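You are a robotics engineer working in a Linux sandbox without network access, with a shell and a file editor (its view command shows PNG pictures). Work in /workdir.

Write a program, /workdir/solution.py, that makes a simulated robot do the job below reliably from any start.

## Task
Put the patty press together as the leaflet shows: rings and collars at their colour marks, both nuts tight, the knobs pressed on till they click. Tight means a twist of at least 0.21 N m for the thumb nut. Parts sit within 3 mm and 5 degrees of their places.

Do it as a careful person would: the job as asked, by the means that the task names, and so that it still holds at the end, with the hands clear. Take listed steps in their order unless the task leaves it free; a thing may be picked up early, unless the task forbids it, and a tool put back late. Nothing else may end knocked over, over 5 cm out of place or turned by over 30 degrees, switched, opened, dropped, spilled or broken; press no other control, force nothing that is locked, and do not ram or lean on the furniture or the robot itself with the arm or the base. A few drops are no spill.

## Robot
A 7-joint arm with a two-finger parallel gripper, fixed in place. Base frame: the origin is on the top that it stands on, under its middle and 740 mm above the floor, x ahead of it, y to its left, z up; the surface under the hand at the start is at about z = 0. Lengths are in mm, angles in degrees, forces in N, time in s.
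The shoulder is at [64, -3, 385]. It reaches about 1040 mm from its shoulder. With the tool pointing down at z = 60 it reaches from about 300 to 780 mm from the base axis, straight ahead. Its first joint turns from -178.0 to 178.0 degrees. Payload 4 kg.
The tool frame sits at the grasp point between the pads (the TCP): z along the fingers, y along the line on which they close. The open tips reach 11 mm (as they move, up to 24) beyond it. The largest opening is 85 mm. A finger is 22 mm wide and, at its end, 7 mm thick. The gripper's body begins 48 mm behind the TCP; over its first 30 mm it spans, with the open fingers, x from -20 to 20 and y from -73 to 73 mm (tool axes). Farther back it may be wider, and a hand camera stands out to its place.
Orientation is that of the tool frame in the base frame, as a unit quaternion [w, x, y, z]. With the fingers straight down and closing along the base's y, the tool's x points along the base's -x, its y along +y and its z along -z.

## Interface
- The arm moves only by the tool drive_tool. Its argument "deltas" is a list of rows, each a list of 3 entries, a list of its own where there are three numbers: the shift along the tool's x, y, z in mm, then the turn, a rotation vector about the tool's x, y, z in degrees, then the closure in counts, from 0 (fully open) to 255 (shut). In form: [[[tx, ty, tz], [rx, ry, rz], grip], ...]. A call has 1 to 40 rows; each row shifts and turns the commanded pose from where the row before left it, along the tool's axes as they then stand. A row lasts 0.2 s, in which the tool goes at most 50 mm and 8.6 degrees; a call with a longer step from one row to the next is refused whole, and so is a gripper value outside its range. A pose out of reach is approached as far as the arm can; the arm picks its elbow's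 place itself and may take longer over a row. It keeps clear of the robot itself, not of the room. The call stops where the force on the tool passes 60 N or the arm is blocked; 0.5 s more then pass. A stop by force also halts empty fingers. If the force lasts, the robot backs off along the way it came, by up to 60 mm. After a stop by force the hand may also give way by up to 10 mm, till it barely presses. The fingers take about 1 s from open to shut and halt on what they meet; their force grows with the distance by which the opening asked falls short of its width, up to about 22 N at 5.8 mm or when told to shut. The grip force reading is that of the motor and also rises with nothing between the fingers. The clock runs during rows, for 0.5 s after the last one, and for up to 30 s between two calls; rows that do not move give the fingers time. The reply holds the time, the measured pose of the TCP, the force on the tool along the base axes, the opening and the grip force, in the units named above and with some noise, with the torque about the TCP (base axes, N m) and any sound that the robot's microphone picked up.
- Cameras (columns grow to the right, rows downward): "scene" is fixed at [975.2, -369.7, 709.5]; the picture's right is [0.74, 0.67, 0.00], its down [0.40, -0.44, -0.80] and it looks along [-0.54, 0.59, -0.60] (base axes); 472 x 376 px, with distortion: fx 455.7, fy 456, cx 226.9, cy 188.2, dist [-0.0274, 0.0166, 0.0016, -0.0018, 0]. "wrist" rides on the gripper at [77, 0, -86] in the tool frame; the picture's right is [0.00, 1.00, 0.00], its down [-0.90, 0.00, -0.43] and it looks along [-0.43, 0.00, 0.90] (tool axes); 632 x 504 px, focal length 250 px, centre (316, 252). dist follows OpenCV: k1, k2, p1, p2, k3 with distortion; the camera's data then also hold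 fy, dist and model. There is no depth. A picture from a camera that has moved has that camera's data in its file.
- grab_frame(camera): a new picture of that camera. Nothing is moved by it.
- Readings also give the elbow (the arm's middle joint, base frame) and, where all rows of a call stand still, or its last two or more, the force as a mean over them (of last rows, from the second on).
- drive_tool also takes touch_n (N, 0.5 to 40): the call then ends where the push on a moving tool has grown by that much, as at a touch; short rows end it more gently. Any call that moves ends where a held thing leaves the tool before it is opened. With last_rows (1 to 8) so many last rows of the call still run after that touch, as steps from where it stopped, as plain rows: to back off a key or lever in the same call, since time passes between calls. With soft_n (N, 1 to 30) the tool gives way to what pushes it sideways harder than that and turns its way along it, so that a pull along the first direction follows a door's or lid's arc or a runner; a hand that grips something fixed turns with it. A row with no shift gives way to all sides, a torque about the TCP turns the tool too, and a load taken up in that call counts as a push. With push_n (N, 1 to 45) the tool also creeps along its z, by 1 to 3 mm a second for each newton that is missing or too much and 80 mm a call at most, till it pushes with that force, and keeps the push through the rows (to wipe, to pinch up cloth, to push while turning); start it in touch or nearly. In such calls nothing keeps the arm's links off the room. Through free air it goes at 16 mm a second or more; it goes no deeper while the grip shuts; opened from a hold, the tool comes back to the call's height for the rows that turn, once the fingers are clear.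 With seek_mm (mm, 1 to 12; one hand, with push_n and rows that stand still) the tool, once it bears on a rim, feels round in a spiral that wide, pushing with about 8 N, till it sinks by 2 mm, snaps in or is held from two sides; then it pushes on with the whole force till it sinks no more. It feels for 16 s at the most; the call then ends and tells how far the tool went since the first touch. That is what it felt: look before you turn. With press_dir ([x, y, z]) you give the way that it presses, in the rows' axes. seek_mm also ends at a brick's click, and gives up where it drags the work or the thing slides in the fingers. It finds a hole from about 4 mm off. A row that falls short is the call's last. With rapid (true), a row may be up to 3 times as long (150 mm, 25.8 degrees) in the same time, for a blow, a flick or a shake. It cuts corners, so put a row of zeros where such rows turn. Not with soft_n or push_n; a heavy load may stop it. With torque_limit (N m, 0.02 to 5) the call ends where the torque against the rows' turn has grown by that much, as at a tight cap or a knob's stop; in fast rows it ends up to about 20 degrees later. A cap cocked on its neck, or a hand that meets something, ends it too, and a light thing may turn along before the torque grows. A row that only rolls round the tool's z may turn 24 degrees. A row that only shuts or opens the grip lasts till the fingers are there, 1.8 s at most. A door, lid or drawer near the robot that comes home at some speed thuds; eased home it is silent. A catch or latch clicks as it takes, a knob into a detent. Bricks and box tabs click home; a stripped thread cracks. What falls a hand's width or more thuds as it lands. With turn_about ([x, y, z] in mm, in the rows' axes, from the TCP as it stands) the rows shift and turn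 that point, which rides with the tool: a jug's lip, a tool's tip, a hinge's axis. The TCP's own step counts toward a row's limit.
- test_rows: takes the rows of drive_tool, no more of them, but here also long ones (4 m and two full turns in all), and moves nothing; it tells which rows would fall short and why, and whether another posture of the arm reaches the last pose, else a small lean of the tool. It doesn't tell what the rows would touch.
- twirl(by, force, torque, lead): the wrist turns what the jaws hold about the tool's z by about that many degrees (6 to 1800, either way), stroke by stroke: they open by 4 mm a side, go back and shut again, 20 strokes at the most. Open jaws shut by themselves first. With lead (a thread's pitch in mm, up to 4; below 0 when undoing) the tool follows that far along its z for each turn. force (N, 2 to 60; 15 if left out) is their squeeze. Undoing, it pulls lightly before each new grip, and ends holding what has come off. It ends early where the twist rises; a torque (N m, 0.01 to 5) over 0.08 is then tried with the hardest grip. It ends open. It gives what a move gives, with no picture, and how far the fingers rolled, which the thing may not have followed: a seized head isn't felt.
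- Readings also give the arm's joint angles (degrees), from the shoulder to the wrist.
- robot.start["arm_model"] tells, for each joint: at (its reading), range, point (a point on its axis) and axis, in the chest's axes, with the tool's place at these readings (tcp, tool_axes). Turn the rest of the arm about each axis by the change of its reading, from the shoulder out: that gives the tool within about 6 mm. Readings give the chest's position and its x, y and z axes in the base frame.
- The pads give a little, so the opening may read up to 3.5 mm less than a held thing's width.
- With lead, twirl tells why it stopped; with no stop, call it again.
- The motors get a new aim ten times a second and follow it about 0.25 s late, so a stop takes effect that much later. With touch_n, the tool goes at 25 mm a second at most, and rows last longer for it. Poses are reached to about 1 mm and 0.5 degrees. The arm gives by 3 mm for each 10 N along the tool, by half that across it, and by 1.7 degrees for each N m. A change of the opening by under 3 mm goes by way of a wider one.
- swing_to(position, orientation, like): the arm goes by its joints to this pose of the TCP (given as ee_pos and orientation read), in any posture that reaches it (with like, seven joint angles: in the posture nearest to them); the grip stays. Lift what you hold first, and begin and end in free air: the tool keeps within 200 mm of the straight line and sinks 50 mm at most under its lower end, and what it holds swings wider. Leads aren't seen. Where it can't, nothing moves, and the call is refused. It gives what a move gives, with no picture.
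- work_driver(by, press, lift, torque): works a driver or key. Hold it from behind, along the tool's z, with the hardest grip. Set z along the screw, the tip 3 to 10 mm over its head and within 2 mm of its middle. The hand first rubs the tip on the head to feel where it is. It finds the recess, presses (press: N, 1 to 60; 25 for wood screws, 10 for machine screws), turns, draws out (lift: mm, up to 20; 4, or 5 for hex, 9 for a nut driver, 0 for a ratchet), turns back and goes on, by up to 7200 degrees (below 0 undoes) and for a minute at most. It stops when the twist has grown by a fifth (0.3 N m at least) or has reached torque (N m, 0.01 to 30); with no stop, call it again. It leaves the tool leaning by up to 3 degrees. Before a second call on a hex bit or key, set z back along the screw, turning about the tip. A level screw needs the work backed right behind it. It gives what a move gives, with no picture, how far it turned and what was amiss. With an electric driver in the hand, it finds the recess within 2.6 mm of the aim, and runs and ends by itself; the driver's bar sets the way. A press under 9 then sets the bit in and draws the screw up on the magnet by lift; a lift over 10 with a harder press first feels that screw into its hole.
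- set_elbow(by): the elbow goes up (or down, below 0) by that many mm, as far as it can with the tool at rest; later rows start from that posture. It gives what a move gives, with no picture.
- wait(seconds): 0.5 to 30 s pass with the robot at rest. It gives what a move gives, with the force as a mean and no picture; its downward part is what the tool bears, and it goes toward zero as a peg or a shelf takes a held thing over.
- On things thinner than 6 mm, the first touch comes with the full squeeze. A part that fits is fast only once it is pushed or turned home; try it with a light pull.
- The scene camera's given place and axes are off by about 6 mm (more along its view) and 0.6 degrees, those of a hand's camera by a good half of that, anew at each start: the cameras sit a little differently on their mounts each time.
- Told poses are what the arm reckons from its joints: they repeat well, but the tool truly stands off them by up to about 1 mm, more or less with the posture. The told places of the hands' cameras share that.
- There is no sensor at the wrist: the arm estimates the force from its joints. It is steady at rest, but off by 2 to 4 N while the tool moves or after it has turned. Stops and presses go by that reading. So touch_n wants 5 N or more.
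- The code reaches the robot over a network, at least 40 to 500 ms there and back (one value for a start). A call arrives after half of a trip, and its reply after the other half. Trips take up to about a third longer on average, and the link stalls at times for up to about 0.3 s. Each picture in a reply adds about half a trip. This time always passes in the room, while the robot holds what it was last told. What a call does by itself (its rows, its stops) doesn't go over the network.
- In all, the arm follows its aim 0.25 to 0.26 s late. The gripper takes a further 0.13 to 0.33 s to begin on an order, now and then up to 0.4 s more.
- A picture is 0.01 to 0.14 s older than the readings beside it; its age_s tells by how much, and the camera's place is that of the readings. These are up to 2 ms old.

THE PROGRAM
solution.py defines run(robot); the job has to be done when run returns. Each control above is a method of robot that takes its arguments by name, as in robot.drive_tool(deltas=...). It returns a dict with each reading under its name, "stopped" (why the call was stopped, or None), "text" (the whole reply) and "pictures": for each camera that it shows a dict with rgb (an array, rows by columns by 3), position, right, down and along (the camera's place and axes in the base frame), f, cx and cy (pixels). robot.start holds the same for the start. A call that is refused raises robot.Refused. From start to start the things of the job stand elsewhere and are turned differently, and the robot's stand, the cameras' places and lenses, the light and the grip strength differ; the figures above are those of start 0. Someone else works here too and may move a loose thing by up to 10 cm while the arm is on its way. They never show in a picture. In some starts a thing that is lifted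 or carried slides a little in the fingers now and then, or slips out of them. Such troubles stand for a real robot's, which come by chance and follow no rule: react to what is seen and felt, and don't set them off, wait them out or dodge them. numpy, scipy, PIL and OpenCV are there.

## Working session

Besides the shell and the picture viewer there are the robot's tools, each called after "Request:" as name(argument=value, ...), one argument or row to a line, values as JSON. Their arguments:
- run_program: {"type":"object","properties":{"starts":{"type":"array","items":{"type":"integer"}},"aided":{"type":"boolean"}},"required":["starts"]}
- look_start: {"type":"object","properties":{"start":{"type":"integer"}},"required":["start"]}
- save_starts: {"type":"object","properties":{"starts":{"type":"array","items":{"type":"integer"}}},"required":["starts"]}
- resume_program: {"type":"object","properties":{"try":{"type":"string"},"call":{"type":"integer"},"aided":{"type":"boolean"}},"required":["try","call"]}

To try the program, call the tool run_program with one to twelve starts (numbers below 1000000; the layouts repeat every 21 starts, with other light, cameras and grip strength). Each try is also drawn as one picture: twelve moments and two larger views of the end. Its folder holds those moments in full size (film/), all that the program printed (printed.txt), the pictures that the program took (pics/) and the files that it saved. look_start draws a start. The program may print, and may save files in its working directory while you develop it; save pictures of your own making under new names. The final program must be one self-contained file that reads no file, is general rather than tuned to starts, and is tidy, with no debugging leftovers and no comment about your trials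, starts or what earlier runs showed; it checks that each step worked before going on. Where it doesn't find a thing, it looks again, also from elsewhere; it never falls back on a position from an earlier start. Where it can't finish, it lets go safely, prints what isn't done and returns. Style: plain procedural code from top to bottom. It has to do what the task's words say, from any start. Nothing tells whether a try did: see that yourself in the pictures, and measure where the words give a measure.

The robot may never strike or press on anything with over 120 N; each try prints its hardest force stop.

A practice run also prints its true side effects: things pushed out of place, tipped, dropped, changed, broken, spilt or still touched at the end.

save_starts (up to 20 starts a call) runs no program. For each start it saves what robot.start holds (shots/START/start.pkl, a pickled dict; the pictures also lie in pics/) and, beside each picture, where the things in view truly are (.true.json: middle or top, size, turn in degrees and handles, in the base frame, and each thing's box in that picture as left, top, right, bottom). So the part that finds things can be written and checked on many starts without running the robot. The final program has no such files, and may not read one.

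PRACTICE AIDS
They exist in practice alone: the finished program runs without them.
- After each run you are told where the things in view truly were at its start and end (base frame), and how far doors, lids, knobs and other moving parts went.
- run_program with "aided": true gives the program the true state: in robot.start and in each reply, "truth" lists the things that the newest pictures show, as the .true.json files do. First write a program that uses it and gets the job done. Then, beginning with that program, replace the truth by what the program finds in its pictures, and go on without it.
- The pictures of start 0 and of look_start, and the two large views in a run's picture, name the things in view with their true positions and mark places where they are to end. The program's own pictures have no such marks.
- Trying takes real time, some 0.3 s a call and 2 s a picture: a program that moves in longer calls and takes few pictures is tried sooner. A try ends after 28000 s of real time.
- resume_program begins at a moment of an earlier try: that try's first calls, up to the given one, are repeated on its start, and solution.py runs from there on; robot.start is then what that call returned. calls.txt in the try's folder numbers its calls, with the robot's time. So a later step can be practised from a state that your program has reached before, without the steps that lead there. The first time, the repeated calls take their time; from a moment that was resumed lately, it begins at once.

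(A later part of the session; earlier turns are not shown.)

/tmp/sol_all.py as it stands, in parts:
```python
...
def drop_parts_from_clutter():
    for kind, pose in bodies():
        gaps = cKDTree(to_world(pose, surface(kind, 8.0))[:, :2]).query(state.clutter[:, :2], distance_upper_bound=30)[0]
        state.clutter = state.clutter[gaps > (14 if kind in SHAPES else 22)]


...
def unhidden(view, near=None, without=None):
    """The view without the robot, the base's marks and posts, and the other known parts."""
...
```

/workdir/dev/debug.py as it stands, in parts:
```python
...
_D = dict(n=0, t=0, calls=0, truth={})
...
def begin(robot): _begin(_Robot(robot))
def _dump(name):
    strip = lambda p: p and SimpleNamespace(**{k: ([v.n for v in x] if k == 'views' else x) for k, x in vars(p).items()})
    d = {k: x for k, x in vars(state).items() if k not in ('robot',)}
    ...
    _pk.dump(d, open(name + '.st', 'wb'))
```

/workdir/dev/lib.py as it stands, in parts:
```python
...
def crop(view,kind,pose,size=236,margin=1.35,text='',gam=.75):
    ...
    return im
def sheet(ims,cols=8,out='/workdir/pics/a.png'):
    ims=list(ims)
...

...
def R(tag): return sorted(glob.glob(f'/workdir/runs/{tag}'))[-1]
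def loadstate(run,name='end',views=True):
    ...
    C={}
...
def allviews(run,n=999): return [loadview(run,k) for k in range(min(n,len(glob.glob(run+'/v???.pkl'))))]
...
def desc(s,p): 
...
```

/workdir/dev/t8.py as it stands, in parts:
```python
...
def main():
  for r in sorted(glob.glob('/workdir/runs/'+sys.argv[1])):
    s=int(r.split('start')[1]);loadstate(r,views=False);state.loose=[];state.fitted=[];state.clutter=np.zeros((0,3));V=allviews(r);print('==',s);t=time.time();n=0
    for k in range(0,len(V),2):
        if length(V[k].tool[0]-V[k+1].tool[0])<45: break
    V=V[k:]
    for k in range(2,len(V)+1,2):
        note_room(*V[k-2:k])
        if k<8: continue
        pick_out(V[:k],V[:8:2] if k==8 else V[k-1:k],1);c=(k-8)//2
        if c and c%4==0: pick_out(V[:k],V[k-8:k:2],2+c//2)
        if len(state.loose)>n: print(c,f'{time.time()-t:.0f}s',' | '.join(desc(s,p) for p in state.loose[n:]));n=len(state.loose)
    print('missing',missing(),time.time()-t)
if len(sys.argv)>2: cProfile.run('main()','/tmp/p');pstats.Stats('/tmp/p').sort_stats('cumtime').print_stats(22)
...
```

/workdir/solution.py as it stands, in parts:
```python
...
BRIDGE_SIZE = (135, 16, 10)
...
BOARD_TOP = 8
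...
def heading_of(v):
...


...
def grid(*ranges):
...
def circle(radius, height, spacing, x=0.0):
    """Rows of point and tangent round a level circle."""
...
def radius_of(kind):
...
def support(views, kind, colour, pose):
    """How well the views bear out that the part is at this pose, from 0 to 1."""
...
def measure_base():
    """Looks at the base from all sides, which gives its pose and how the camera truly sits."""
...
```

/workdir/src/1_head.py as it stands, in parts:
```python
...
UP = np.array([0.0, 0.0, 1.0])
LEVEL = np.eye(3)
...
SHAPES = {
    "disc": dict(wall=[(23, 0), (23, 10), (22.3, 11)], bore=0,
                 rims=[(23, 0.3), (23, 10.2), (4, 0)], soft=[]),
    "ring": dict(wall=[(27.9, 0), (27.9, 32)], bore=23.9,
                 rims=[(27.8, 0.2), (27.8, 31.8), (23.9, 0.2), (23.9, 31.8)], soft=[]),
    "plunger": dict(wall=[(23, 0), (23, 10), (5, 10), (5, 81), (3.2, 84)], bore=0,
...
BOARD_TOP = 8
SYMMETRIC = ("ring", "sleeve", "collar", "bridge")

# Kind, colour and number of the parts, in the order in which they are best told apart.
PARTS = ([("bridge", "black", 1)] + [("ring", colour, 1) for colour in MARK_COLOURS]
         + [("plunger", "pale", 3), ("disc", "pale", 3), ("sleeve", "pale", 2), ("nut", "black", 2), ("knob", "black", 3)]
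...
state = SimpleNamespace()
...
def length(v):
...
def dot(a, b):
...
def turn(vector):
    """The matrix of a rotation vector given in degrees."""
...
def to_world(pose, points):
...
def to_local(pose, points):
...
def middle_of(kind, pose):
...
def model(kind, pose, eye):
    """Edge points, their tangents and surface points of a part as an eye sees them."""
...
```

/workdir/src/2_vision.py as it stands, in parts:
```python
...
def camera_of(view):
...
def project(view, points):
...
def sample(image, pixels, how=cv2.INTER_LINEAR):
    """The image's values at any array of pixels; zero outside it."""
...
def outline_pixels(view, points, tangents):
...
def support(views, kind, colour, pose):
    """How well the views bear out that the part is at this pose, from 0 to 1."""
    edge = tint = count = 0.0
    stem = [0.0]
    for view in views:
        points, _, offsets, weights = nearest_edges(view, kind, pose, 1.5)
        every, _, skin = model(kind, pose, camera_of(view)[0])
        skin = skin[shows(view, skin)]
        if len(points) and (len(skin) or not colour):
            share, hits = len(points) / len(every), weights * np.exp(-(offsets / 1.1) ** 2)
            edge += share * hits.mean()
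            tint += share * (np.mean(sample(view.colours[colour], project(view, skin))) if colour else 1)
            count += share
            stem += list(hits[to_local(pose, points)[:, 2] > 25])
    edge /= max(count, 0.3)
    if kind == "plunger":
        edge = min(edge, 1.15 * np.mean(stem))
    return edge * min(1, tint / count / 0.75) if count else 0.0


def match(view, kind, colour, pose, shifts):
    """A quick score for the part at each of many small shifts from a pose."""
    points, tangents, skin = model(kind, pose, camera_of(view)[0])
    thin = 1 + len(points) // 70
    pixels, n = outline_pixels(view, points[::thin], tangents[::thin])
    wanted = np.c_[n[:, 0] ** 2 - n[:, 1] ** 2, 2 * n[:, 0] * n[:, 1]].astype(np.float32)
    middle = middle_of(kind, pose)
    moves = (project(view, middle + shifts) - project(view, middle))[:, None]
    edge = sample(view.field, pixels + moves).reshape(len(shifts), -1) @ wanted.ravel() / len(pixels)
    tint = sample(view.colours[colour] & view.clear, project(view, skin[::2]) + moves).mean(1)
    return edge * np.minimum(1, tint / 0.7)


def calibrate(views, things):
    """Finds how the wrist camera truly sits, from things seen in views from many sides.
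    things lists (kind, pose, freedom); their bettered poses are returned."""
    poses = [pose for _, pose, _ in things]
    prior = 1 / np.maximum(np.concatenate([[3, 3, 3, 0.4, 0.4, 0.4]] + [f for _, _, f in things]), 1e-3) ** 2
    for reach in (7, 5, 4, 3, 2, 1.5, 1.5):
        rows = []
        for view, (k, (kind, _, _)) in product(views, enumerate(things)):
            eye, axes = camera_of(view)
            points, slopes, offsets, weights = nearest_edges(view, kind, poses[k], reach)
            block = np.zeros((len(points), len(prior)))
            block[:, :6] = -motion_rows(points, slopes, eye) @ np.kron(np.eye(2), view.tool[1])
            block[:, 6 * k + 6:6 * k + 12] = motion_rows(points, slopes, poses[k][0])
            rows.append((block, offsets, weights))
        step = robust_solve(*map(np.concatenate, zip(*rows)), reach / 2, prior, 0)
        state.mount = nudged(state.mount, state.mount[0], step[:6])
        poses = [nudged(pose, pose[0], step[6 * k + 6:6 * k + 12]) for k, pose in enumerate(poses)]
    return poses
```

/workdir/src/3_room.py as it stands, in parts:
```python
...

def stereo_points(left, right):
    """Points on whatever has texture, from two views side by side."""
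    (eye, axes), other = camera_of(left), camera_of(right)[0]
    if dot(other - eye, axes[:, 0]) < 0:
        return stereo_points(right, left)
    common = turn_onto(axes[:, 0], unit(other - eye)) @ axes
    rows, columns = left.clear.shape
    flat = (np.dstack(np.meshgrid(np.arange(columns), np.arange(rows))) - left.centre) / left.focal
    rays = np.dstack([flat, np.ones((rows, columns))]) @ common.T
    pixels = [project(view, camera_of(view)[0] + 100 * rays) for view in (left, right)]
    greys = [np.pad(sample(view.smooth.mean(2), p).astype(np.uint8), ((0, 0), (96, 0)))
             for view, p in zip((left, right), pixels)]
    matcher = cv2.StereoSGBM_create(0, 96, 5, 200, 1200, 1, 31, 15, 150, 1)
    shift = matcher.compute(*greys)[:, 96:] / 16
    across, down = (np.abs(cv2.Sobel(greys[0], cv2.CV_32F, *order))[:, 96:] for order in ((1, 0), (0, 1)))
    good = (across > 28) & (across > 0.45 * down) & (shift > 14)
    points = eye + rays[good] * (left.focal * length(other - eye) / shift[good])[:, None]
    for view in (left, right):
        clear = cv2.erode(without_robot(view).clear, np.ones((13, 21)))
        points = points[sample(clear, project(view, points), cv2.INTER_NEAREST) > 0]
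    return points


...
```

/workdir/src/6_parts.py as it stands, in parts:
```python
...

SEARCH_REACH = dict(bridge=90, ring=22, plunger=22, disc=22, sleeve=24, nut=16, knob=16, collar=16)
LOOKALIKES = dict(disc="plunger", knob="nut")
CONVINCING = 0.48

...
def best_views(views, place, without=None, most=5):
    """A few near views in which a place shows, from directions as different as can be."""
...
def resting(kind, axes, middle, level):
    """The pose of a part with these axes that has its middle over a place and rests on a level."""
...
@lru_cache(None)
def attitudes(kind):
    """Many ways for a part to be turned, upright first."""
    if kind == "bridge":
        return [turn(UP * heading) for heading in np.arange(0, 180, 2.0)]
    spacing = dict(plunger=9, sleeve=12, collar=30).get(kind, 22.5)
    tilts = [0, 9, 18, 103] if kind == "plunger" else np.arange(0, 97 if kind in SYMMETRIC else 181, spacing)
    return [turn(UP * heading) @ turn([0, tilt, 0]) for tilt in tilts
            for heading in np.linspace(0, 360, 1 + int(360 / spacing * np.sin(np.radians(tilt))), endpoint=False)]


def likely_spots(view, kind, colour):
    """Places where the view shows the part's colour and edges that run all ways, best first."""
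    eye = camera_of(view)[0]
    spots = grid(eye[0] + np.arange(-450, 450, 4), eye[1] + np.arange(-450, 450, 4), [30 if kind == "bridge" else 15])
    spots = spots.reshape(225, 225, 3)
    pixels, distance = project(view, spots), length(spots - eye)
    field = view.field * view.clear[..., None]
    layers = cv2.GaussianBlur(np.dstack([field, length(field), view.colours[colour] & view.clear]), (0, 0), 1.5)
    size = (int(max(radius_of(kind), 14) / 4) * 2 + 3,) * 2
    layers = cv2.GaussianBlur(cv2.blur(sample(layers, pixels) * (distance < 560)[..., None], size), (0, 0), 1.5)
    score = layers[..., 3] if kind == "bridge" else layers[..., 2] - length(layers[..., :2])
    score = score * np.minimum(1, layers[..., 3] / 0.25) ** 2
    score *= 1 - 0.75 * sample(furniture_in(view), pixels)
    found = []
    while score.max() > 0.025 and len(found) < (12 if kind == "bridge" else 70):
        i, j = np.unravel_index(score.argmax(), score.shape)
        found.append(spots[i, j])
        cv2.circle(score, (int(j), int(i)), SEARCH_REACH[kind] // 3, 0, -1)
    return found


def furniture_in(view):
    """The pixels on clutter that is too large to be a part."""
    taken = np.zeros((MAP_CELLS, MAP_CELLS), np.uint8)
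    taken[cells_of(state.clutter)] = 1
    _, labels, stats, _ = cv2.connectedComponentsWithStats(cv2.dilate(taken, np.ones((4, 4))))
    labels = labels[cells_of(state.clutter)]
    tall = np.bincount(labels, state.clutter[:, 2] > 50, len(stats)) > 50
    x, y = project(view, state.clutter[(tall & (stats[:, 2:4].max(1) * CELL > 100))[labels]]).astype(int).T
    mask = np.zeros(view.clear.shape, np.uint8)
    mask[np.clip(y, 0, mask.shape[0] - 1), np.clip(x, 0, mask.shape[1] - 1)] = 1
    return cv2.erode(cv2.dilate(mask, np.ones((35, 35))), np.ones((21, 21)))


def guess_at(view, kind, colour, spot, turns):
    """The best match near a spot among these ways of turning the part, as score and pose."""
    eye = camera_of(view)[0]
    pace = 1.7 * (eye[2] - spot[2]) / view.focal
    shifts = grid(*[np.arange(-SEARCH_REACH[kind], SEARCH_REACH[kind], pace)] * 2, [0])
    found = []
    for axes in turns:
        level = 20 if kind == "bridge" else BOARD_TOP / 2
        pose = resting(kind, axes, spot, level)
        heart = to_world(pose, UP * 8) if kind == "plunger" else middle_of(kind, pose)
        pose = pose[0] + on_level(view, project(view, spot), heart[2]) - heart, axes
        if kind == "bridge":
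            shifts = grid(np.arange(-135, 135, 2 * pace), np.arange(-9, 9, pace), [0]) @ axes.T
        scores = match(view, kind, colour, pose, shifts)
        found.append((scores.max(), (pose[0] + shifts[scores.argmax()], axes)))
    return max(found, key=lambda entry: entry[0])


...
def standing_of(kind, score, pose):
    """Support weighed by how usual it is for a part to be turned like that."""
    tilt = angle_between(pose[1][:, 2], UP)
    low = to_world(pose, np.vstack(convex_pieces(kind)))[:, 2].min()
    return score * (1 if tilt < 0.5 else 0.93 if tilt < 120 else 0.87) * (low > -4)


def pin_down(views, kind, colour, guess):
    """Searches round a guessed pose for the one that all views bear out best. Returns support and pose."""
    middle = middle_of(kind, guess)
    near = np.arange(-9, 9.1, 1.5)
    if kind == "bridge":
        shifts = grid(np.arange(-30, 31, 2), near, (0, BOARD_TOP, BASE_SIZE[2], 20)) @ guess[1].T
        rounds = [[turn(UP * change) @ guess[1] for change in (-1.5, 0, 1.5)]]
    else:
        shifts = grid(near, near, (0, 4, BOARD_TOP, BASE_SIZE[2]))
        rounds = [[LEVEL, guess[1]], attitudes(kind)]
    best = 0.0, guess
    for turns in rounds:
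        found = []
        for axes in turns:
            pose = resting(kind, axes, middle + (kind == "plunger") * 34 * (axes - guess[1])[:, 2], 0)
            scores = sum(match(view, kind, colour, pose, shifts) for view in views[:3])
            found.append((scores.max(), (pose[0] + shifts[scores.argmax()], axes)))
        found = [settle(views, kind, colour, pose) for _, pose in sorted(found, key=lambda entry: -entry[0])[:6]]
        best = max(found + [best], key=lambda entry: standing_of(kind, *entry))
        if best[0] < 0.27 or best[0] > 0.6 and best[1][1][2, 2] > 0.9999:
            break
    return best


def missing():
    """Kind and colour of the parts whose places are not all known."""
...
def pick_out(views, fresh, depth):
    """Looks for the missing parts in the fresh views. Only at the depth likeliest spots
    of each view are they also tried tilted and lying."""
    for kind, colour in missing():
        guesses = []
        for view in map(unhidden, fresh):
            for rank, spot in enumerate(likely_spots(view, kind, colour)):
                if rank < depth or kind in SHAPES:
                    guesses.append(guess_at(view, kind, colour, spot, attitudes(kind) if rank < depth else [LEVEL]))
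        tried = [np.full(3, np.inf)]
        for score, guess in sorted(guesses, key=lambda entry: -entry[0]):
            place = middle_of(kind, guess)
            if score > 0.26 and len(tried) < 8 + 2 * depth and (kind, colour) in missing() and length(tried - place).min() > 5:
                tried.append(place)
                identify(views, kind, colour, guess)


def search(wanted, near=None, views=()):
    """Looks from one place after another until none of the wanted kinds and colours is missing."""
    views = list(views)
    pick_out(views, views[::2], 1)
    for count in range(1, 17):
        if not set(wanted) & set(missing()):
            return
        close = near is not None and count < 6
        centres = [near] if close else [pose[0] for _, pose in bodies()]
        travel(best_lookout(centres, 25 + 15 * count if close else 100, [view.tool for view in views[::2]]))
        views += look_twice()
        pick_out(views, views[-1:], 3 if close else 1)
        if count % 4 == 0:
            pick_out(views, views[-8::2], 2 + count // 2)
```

```bash
cd /workdir && python3 - <<'EOF'
s=open('src/3_room.py').read()
s=s.replace('''def stereo_points(left, right):
    """Points on whatever has texture, from two views side by side."""
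    (eye, axes), other = camera_of(left), camera_of(right)[0]
    if dot(other - eye, axes[:, 0]) < 0:
        return stereo_points(right, left)
''','''def stereo_points(views):
    """Points on whatever has texture, from two views side by side."""
    left, right = sorted(views, key=lambda view: dot(view.tool[0], views[0].tool[1][:, 1]))
    (eye, axes), other = camera_of(left), camera_of(right)[0]
''').replace("stereo_points(left, right)","stereo_points([left, right])")
open('src/3_room.py','w').write(s)
s=open('src/2_vision.py').read()
s=s.replace("stem += list(hits[to_local(pose, points)[:, 2] > 25])","core += list(hits[length(to_local(pose, points)[:, :2]) < 8])").replace("stem = [0.0]","core = [0.0]").replace('''    if kind == "plunger":
        edge = min(edge, 1.15 * np.mean(stem))''','''    if kind in LOOKALIKES.values():
        edge = min(edge, 1.15 * np.mean(core))''')
open('src/2_vision.py','w').write(s)
s=open('src/6_parts.py').read()
s=s.replace('LOOKALIKES = dict(disc="plunger", knob="nut")\n','')
s=s.replace("(1 if tilt < 0.5 else 0.93 if tilt < 120 else 0.87)","np.interp(tilt, (0, 1, 110, 130, 179, 180), (1, 0.93, 0.93, 0.8, 0.8, 0.88))")
open('src/6_parts.py','w').write(s)
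s=open('src/1_head.py').read()
s=s.replace('\n# Kind, colour and number','\n# A plunger differs from a disc by its stem alone, a nut from a knob by its brass core.\nLOOKALIKES = dict(disc="plunger", knob="nut")\n\n# Kind, colour and number')
open('src/1_head.py','w').write(s)
s=open('dev/t8.py').read()
s=s.replace("range(0,len(V),2):\n        if length","range(0,len(V)):\n        if 35<length")
open('dev/t8.py','w').write(s)
EOF
cd dev; python3 t8.py '014*' p | cut -c1-260
```

```text
== 12
0 17s ring 0.65 e0.9 | ring 0.69 e1.2 | plun 0.54 t2 e1.0 | disc 0.75 t1 e1.0 | disc 0.72 e0.6 | slee 0.60 e0.6 | nut 0.65 [ 22. 611.   8.] | knob 0.62 e0.6 | coll 0.63 t30 e0.8(t30) | coll 0.72 e4.7 | coll 0.66 t30 e0.8(t30)
1 21s slee 0.65 t1 e2.0 | knob 0.76 e0.7 | knob 0.79 e4.3
2 24s ring 0.64 e12.8 | plun 0.52 e2.3 | disc 0.70 e0.8
3 26s plun 0.50 e1.1
4 30s nut 0.69 [121. 718.  16.] | brid 0.64 e0.8
missing [] 30.583664417266846
== 18
0 14s ring 0.70 e0.5 | plun 0.58 t1 e2.4 | plun 0.60 e1.3 | disc 0.76 e1.2 | disc 0.76 e1.0 | disc 0.70 e1.1 | slee 0.73 t65 e1.1(t65) | nut 0.69 [549. 383.  16.] | nut 0.71 [589. 454.  16.] | knob 0.77 e1.2 | knob 0.63 t67 e1.4(t67) | coll 0.82 e1.3
1 15s knob 0.71 [657. 289.  21.] | coll 0.78 e9.7 | coll 0.79 e3.4
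2 17s ring 0.72 e0.4 | ring 0.64 e0.4
3 18s plun 0.53 e0.6
4 22s slee 0.71 e0.7 | brid 0.48 e12.9
missing [] 22.746209859848022
== 19
0 11s ring 0.71 e0.4 | plun 0.60 e0.2 | nut 0.75 [615. 358.  16.] | nut 0.74 [570. 384.  16.] | knob 0.76 [598. 289.  21.] | knob 0.75 e0.5 | coll 0.66 t89 e1.1(t90) | coll 0.73 t32 e0.9(t33)
1 14s slee 0.67 e0.8 | knob 0.82 [653. 265.  21.] | coll 0.77 e1.0
4 34s brid 0.71 e0.8
5 36s ring 0.70 e0.5 | ring 0.80 t1 e2.9 | plun 0.63 e0.8 | disc 0.72 e0.6 | disc 0.80 e1.6 | disc 0.75 e5.0
6 37s plun 0.67 e0.3
missing [('sleeve', 'pale')] 37.987128257751465
== 22
0 11s ring 0.73 e0.3 | ring 0.75 t1 e1.5 | plun 0.59 e1.2 | disc 0.76 e0.6 | disc 0.75 e0.8 | slee 0.78 e0.4 | slee 0.72 e0.4 | nut 0.71 e1.2 | nut 0.68 [614. 360.  16.] | knob 0.79 e1.0 | knob 0.68 e0.5 | coll 0.83 e1.5 | coll 0.74 e0.8
1 12s knob 0.66 e1.4 | coll 0.73 t27 e5.6(t30)
3 15s ring 0.73 e5.0 | plun 0.57 e4.3 | disc 0.78 e2.2
4 19s plun 0.65 e1.2 | brid 0.62 e0.9
missing [] 19.509099006652832
Wed Dec 23 04:24:54 2026    /tmp/p

         29077875 function calls (29077820 primitive calls) in 115.749 seconds

   Ordered by: cumulative time
   List reduced from 443 to 22 due to restriction <22>

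   ncalls  tottime  percall  cumtime  percall filename:lineno(function)
        1    0.000    0.000  115.749  115.749 {built-in method builtins.exec}
        1    0.001    0.001  115.749  115.749 <string>:1(<module>)
        1    0.005    0.005  115.748  115.748 /workdir/dev/t8.py:3(main)
       36    0.094    0.003  102.446    2.846 /tmp/sol_all.py:1065(pick_out)
    49191   29.466    0.001   70.363    0.001 /tmp/sol_all.py:499(match)
    10173    0.604    0.000   64.553    0.006 /tmp/sol_all.py:970(guess_at)
      211    0.008    0.000   29.514    0.140 /tmp/sol_all.py:1045(identify)
      214    0.054    0.000   25.645    0.120 /tmp/sol_all.py:1015(pin_down)
   185637    2.544    0.000   21.810    0.000 /tmp/sol_all.py:388(sample)
   185637   17.917    0.000   17.917    0.000 {remap}
    71899    1.439    0.000   14.494    0.000 /tmp/sol_all.py:225(model)
      666    0.019    0.000   13.136    0.020 /tmp/sol_all.py:988(settle)
     3649    0.032    0.000   12.182    0.003 {built-in method builtins.sum}
    13204    0.030    0.000   12.151    0.001 /tmp/sol_all.py:1030(<genexpr>)
    18861    2.382    0.000   10.641    0.001 /tmp/sol_all.py:419(nearest_edges)
     1049    0.159    0.000   10.206    0.010 /tmp/sol_all.py:465(fit)
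       44    0.582    0.013    8.356    0.190 /tmp/sol_all.py:628(note_room)
   367219    4.194    0.000    8.022    0.000 /tmp/sol_all.py:373(project)
   541600    7.129    0.000    7.129    0.000 {method 'reduce' of 'numpy.ufunc' objects}
      313    0.848    0.003    7.116    0.023 /tmp/sol_all.py:936(likely_spots)
     9192    0.171    0.000    6.897    0.001 /tmp/sol_all.py:199(bridge_model)
```

```bash
cd /workdir && python3 - <<'EOF'
s=open('src/2_vision.py').read()
a=s.index("def match(");b=s.index("def calibrate(")
s=s[:a]+'''def shifted_pixels(pixels, moves):
    return (np.tile(moves.astype(np.float32), len(pixels)) + pixels.astype(np.float32).ravel()).reshape(len(moves), -1, 2)


def match(view, kind, colour, pose, shifts):
    """A quick score for the part at each of many small shifts from a pose."""
    points, tangents, skin = model(kind, pose, camera_of(view)[0])
    thin = 1 + len(points) // 70
    pixels, n = outline_pixels(view, points[::thin], tangents[::thin])
    wanted = np.c_[n[:, 0] ** 2 - n[:, 1] ** 2, 2 * n[:, 0] * n[:, 1]].astype(np.float32)
    middle = middle_of(kind, pose)
    moves = project(view, middle + shifts) - project(view, middle)
    edge = sample(view.field, shifted_pixels(pixels, moves)).reshape(len(shifts), -1) @ wanted.ravel() / len(pixels)
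    tint = sample(view.colours[colour] & view.clear, shifted_pixels(project(view, skin[::2]), moves)).mean(1)
    return edge * np.minimum(1, tint / 0.7)


'''+s[b:]
s=s.replace("core += list(hits[length(to_local(pose, points)[:, :2]) < 8])","core += list(hits[length(to_local(pose, points) * [kind in SHAPES, 1, 0]) < 8])").replace('if kind in LOOKALIKES.values():','if kind in ("bridge", *LOOKALIKES.values()):')
s=s.replace('''pose, from 0 to 1."""
    edge = tint''','''pose, from 0 to 1.
    A stem, a brass core and the bridge's holes have to show on their own."""
    edge = tint''')
open('src/2_vision.py','w').write(s)
s=open('src/1_head.py').read()
s=s.replace('SYMMETRIC = (','LYING_TILT = dict(disc=90, ring=90, plunger=103, sleeve=90, collar=90, nut=90, knob=66)\nSYMMETRIC = (')
open('src/1_head.py','w').write(s)
s=open('src/6_parts.py').read()
a=s.index("def attitudes");b=s.index("def likely_spots")
s=s[:a]+'''def attitudes(kind, leaning):
    """The ways for a part to be turned: standing and lying, and leaning too if asked for."""
    if kind == "bridge":
        return [turn(UP * heading) for heading in np.arange(0, 180, 2.0)]
    spacing = dict(plunger=9, sleeve=12, collar=30).get(kind, 22.5)
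    tilts = [0, LYING_TILT[kind]] + [180] * (kind in ("disc", "nut", "knob"))
    if leaning:
        tilts += [9, 18, 95, 111] if kind == "plunger" else list(np.arange(spacing, max(tilts) - 5, spacing))
    return [turn(UP * heading) @ turn([0, tilt, 0]) for tilt in sorted(set(tilts))
            for heading in np.linspace(0, 360, 1 + int(360 / spacing * np.sin(np.radians(tilt))), endpoint=False)
            if heading < 180 or tilt != 90 or kind not in SYMMETRIC]


'''+s[b:]
s=s.replace("rounds = [[LEVEL, guess[1]], attitudes(kind)]","rounds = [[LEVEL, guess[1]], attitudes(kind, True)]")
s=s.replace("""                if rank < depth or kind in SHAPES:
                    guesses.append(guess_at(view, kind, colour, spot, attitudes(kind) if rank < depth else [LEVEL]))""","""                if kind in SHAPES or rank < depth / 2:
                    guesses.append(guess_at(view, kind, colour, spot, attitudes(kind, False) if rank < depth else [LEVEL]))""")
s=s.replace("""    score = layers[..., 3] if kind == "bridge" else layers[..., 2] - length(layers[..., :2])
""","""    score = layers[..., 2] - length(layers[..., :2])
    if kind == "bridge":
        score = layers[..., 2] * (layers[..., 3] - cv2.blur(layers[..., 3], (25, 25))) * 3
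""")
s=s.replace("also tried tilted and lying","also tried lying")
s=s.replace("pick_out(views, views[::2], 1)","pick_out(views, views[::2], 3)").replace("3 if close else 1)","20 if close else 4)").replace("2 + count // 2)","8 * count)")
a=s.index("def search")
s=s[:a]+'''def refine(part, views):
    """Measures a loose part anew, with these views as well as its own."""
    views = best_views(part.views + [view for view in views if all(view.tool is not own.tool for own in part.views)],
                       to_world(part.pose, UP * 8), part)
    if len(views) > 1:
        score, pose = pin_down(views, part.kind, part.colour, part.pose)
        if score > CONVINCING:
            part.pose, part.views, part.score = pose, views, score


'''+s[a:]
s=s.replace("""        if not set(wanted) & set(missing()):
            return
        close""","""        if not set(wanted) & set(missing()):
            break
        close""").replace("""            pick_out(views, views[-8::2], 8 * count)
""","""            pick_out(views, views[-8::2], 8 * count)
    for part in state.loose[known:]:
        refine(part, views)
    drop_parts_from_clutter()
""").replace("    views = list(views)\n    pick_out","    views, known = list(views), len(state.loose)\n    pick_out")
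open('src/6_parts.py','w').write(s)
s=open('dev/t8.py').read()
s=s.replace("V[k-1:k],1)","V[k-1:k],4)").replace("2+c//2","8*c").replace("    print('missing'","    for p in state.loose: refine(p,V)\n    print('  FINAL',' | '.join(desc(s,p) for p in state.loose))\n    print('missing'").replace("' | '.join(desc(s,p) for p in state.loose[n:]));","*[p.kind[:4] for p in state.loose[n:]],end='; ');")
open('dev/t8.py','w').write(s)
EOF
cd dev; python3 t8.py '014*' | cut -c1-900
```

```text
== 12
0 13s ring ring plun disc disc slee nut knob coll coll coll; 1 16s brid slee knob knob; 2 18s ring plun disc; 3 19s plun; 4 19s nut;   FINAL ring 0.67 e0.6 | ring 0.57 e0.1 | plun 0.57 t1 e1.6 | disc 0.69 e0.7 | disc 0.72 e0.6 | slee 0.58 e0.4 | nut 0.62 [ 23. 611.   8.] | knob 0.68 e0.5 | coll 0.67 t31 e0.9(t30) | coll 0.69 e0.6 | coll 0.65 t29 e0.7(t30) | brid 0.62 e0.8 | slee 0.62 e0.6 | knob 0.75 e0.7 | knob 0.70 e0.6 | ring 0.70 e0.5 | plun 0.60 e1.3 | disc 0.78 e0.6 | plun 0.57 e0.8 | nut 0.69 [121. 718.  16.]
missing [] 23.110080242156982
== 18
0 9s ring plun plun disc disc disc slee nut nut knob knob coll; 1 11s knob coll coll; 2 12s ring ring; 3 13s plun; 4 18s slee;   FINAL ring 0.58 e0.6 | plun 0.58 t1 e2.4 | plun 0.51 e0.5 | disc 0.73 e1.1 | disc 0.70 e0.8 | disc 0.70 e1.1 | slee 0.67 t65 e1.2(t65) | nut 0.67 [549. 383.  16.] | nut 0.63 [589. 455.  16.] | knob 0.63 e0.8 | knob 0.54 t67 e1.2(t67) | coll 0.69 e0.9 | knob 0.61 [656. 290.  21.] | coll 0.72 e0.5 | coll 0.66 e0.5 | ring 0.72 e0.4 | ring 0.61 e0.7 | plun 0.53 e0.6 | slee 0.67 e0.7
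missing [('bridge', 'black')] 22.22167992591858
== 19
0 8s ring plun nut nut knob knob coll coll; 1 10s knob coll; 2 11s slee; 4 27s brid slee; 5 28s ring ring plun disc disc disc; 6 29s plun;   FINAL ring 0.70 e0.5 | plun 0.60 e0.2 | nut 0.71 [569. 384.  16.] | nut 0.72 [615. 358.  16.] | knob 0.73 [598. 289.  21.] | knob 0.76 e0.4 | coll 0.63 t89 e0.8(t90) | coll 0.73 t32 e0.9(t33) | knob 0.72 [653. 265.  21.] | coll 0.75 e1.1 | slee 0.66 e0.5 | brid 0.71 e0.8 | slee 0.59 t89 e2.5(t90) | ring 0.76 e0.3 | ring 0.66 e0.1 | plun 0.63 e0.4 | disc 0.70 e0.5 | disc 0.72 e0.6 | disc 0.77 e0.6 | plun 0.67 e0.3
missing [] 31.485562562942505
== 22
0 8s ring ring plun disc disc slee slee nut nut knob knob coll coll; 1 9s knob coll; 3 12s ring plun disc; 4 16s plun brid;   FINAL ring 0.68 e0.3 | ring 0.60 e0.2 | plun 0.57 e0.8 | disc 0.74 e0.5 | disc 0.76 e0.6 | slee 0.78 e0.3 | slee 0.75 e0.1 | nut 0.67 e1.0 | nut 0.70 [614. 360.  16.] | knob 0.73 e0.9 | knob 0.65 e0.5 | coll 0.75 e0.9 | coll 0.72 e0.8 | knob 0.72 e1.0 | coll 0.73 t30 e1.2(t30) | ring 0.76 e0.6 | plun 0.76 e0.8 | disc 0.74 e0.8 | plun 0.66 e1.1 | brid 0.75 e0.7
missing [] 19.217287063598633
```

```bash
cd /workdir && python3 - <<'EOF'
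s=open('src/6_parts.py').read()
s=s.replace('''    if kind == "bridge":
        return [turn(UP * heading) for heading in np.arange(0, 180, 2.0)]
''','').replace("bridge=90, ","")
a=s.index("def likely_spots");b=s.index("def furniture_in")
s=s[:a]+'''def spots_below(view, level):
    """A square of places 4 mm apart under the camera, and which of them are near enough to judge."""
    eye = camera_of(view)[0]
    steps = np.arange(-450, 450, 4)
    spots = grid(eye[0] + steps, eye[1] + steps, [level]).reshape(len(steps), -1, 3)
    return spots, length(spots - eye) < 560


def likely_spots(view, kind, colour):
    """Places where the view shows the part's colour and edges that run all ways, best first."""
    spots, near = spots_below(view, 15)
    pixels = project(view, spots)
    field = view.field * view.clear[..., None]
    layers = cv2.GaussianBlur(np.dstack([field, length(field), view.colours[colour] & view.clear]), (0, 0), 1.5)
    size = (int(max(radius_of(kind), 14) / 4) * 2 + 3,) * 2
    layers = cv2.GaussianBlur(cv2.blur(sample(layers, pixels) * near[..., None], size), (0, 0), 1.5)
    score = (layers[..., 2] - length(layers[..., :2])) * np.minimum(1, layers[..., 3] / 0.25) ** 2
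    score *= 1 - 0.75 * sample(furniture_in(view), pixels)
    found = []
    while score.max() > 0.025 and len(found) < 70:
        i, j = np.unravel_index(score.argmax(), score.shape)
        found.append(spots[i, j])
        cv2.circle(score, (int(j), int(i)), SEARCH_REACH[kind] // 3, 0, -1)
    return found


def guess_bridge(view):
    """The best match for a long black bar in a view, as score and pose."""
    spots, near = spots_below(view, 27)
    black = (sample(view.colours["black"] & view.clear, project(view, spots)) * near).astype(np.float32)
    offsets = grid(*[np.arange(-160, 161, 4)] * 2, [0]).reshape(81, 81, 3)
    found = []
    for heading in range(0, 180, 3):
        x, y, _ = np.moveaxis(np.abs(offsets @ turn(UP * heading)) - BRIDGE_SIZE, -1, 0)
        bar, flanks = (x < 0) & (y < 0), (np.maximum(x, y) > 5) & (np.maximum(x, y) < 18)
        scores = cv2.filter2D(black, -1, bar / bar.sum() - flanks / flanks.sum(), borderType=cv2.BORDER_CONSTANT)
        found.append((scores.max(), (spots.reshape(-1, 3)[scores.argmax()] - 7 * UP, turn(UP * heading))))
    return max(found, key=lambda entry: entry[0])


'''+s[b:]
s=s.replace('''        level = 20 if kind == "bridge" else BOARD_TOP / 2
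        pose = resting(kind, axes, spot, level)
''','''        pose = resting(kind, axes, spot, BOARD_TOP / 2)
''').replace('''        if kind == "bridge":
            shifts = grid(np.arange(-135, 135, 2 * pace), np.arange(-9, 9, pace), [0]) @ axes.T
''','')
s=s.replace('''            for rank, spot in enumerate(likely_spots(view, kind, colour)):
                if kind in SHAPES or rank < depth / 2:
                    guesses.append(guess_at(view, kind, colour, spot, attitudes(kind, False) if rank < depth else [LEVEL]))
''','''            if kind == "bridge":
                guesses.append(guess_bridge(view))
                continue
            for rank, spot in enumerate(likely_spots(view, kind, colour)):
                guesses.append(guess_at(view, kind, colour, spot, attitudes(kind, False) if rank < depth else [LEVEL]))
''')
s=s.replace("for change in (-1.5, 0, 1.5)]]","for change in range(-3, 4)]]")
open('src/6_parts.py','w').write(s)
EOF
cd dev; python3 t8.py '014*' | cut -c1-150; cd ..; cat > dev/collect.py <<'EOF'
def run(robot):
    begin(robot)
    views = measure_base()
    search(missing(), views=views)
    _dump('end'); print(missing(), _D['n'], _D['t'], round(_time.process_time()))
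EOF
cat src/[0-9]*.py dev/debug.py dev/collect.py > solution.py
```

```text
== 12
0 13s ring ring plun disc disc slee nut knob coll coll coll; 1 15s brid slee knob knob; 2 17s ring plun disc; 3 18s plun; 4 19s nut;   FINAL ring 0.67
missing [] 24.365323543548584
== 18
0 11s ring plun plun disc disc disc slee nut nut knob knob coll; 1 12s knob coll coll; 2 13s ring ring; 3 15s plun; 4 18s slee; 7 20s brid;   FINAL ri
missing [] 23.953952312469482
== 19
0 9s ring plun nut nut knob knob coll coll; 1 11s brid knob coll; 2 13s slee; 4 24s slee; 5 25s ring ring plun disc disc disc; 6 25s plun;   FINAL rin
missing [] 28.191549062728882
== 22
0 9s ring ring plun disc disc slee slee nut nut knob knob coll coll; 1 10s brid knob coll; 3 11s ring plun disc; 4 12s plun;   FINAL ring 0.68 e0.3 | 
missing [] 15.03304409980774
```

```bash
cd /workdir
cd dev; python3 - <<'EOF'
from lib import *
r=R('014_start18');loadstate(r);state.loose=[];V=allviews(r);ims=[]
for k in (11,17,19,23):
    g,p=guess_bridge(unhidden(V[k]));vs=best_views(V[:k+1],p[0]);sc,q=pin_down(vs,'bridge','black',p);print(k,g,p[0],heading_of(p[1][:,0]),sc,q[0],heading_of(q[1][:,0]),[v.n for v in vs])
    ims+=[crop(v,'bridge',q,size=400,margin=1.1,text=f'{support([v],"bridge","black",q):.2f}',gam=.5) for v in vs[:1]]
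sheet(ims,4)
EOF
```

```text
11 0.5062346 [-18.23 548.18  20.  ] 174.0 0.13530503689742387 [-14.93 539.78  -0.4 ] 175.33701427273294 [11]
17 0.93193996 [720.72 319.64  20.  ] 90.0 0.5886866346922692 [724.21 324.46  20.12] 89.91144003635114 [15, 17, 9, 16, 0]
19 0.6044978 [353.16 487.53  20.  ] 0.0 0.06218619466971797 [355.92 489.42   0.  ] 2.0767833270415914 [3, 5, 19, 1, 4]Traceback (most recent call last):
  File "<stdin>", line 4, in <module>
IndexError: list index out of range
```

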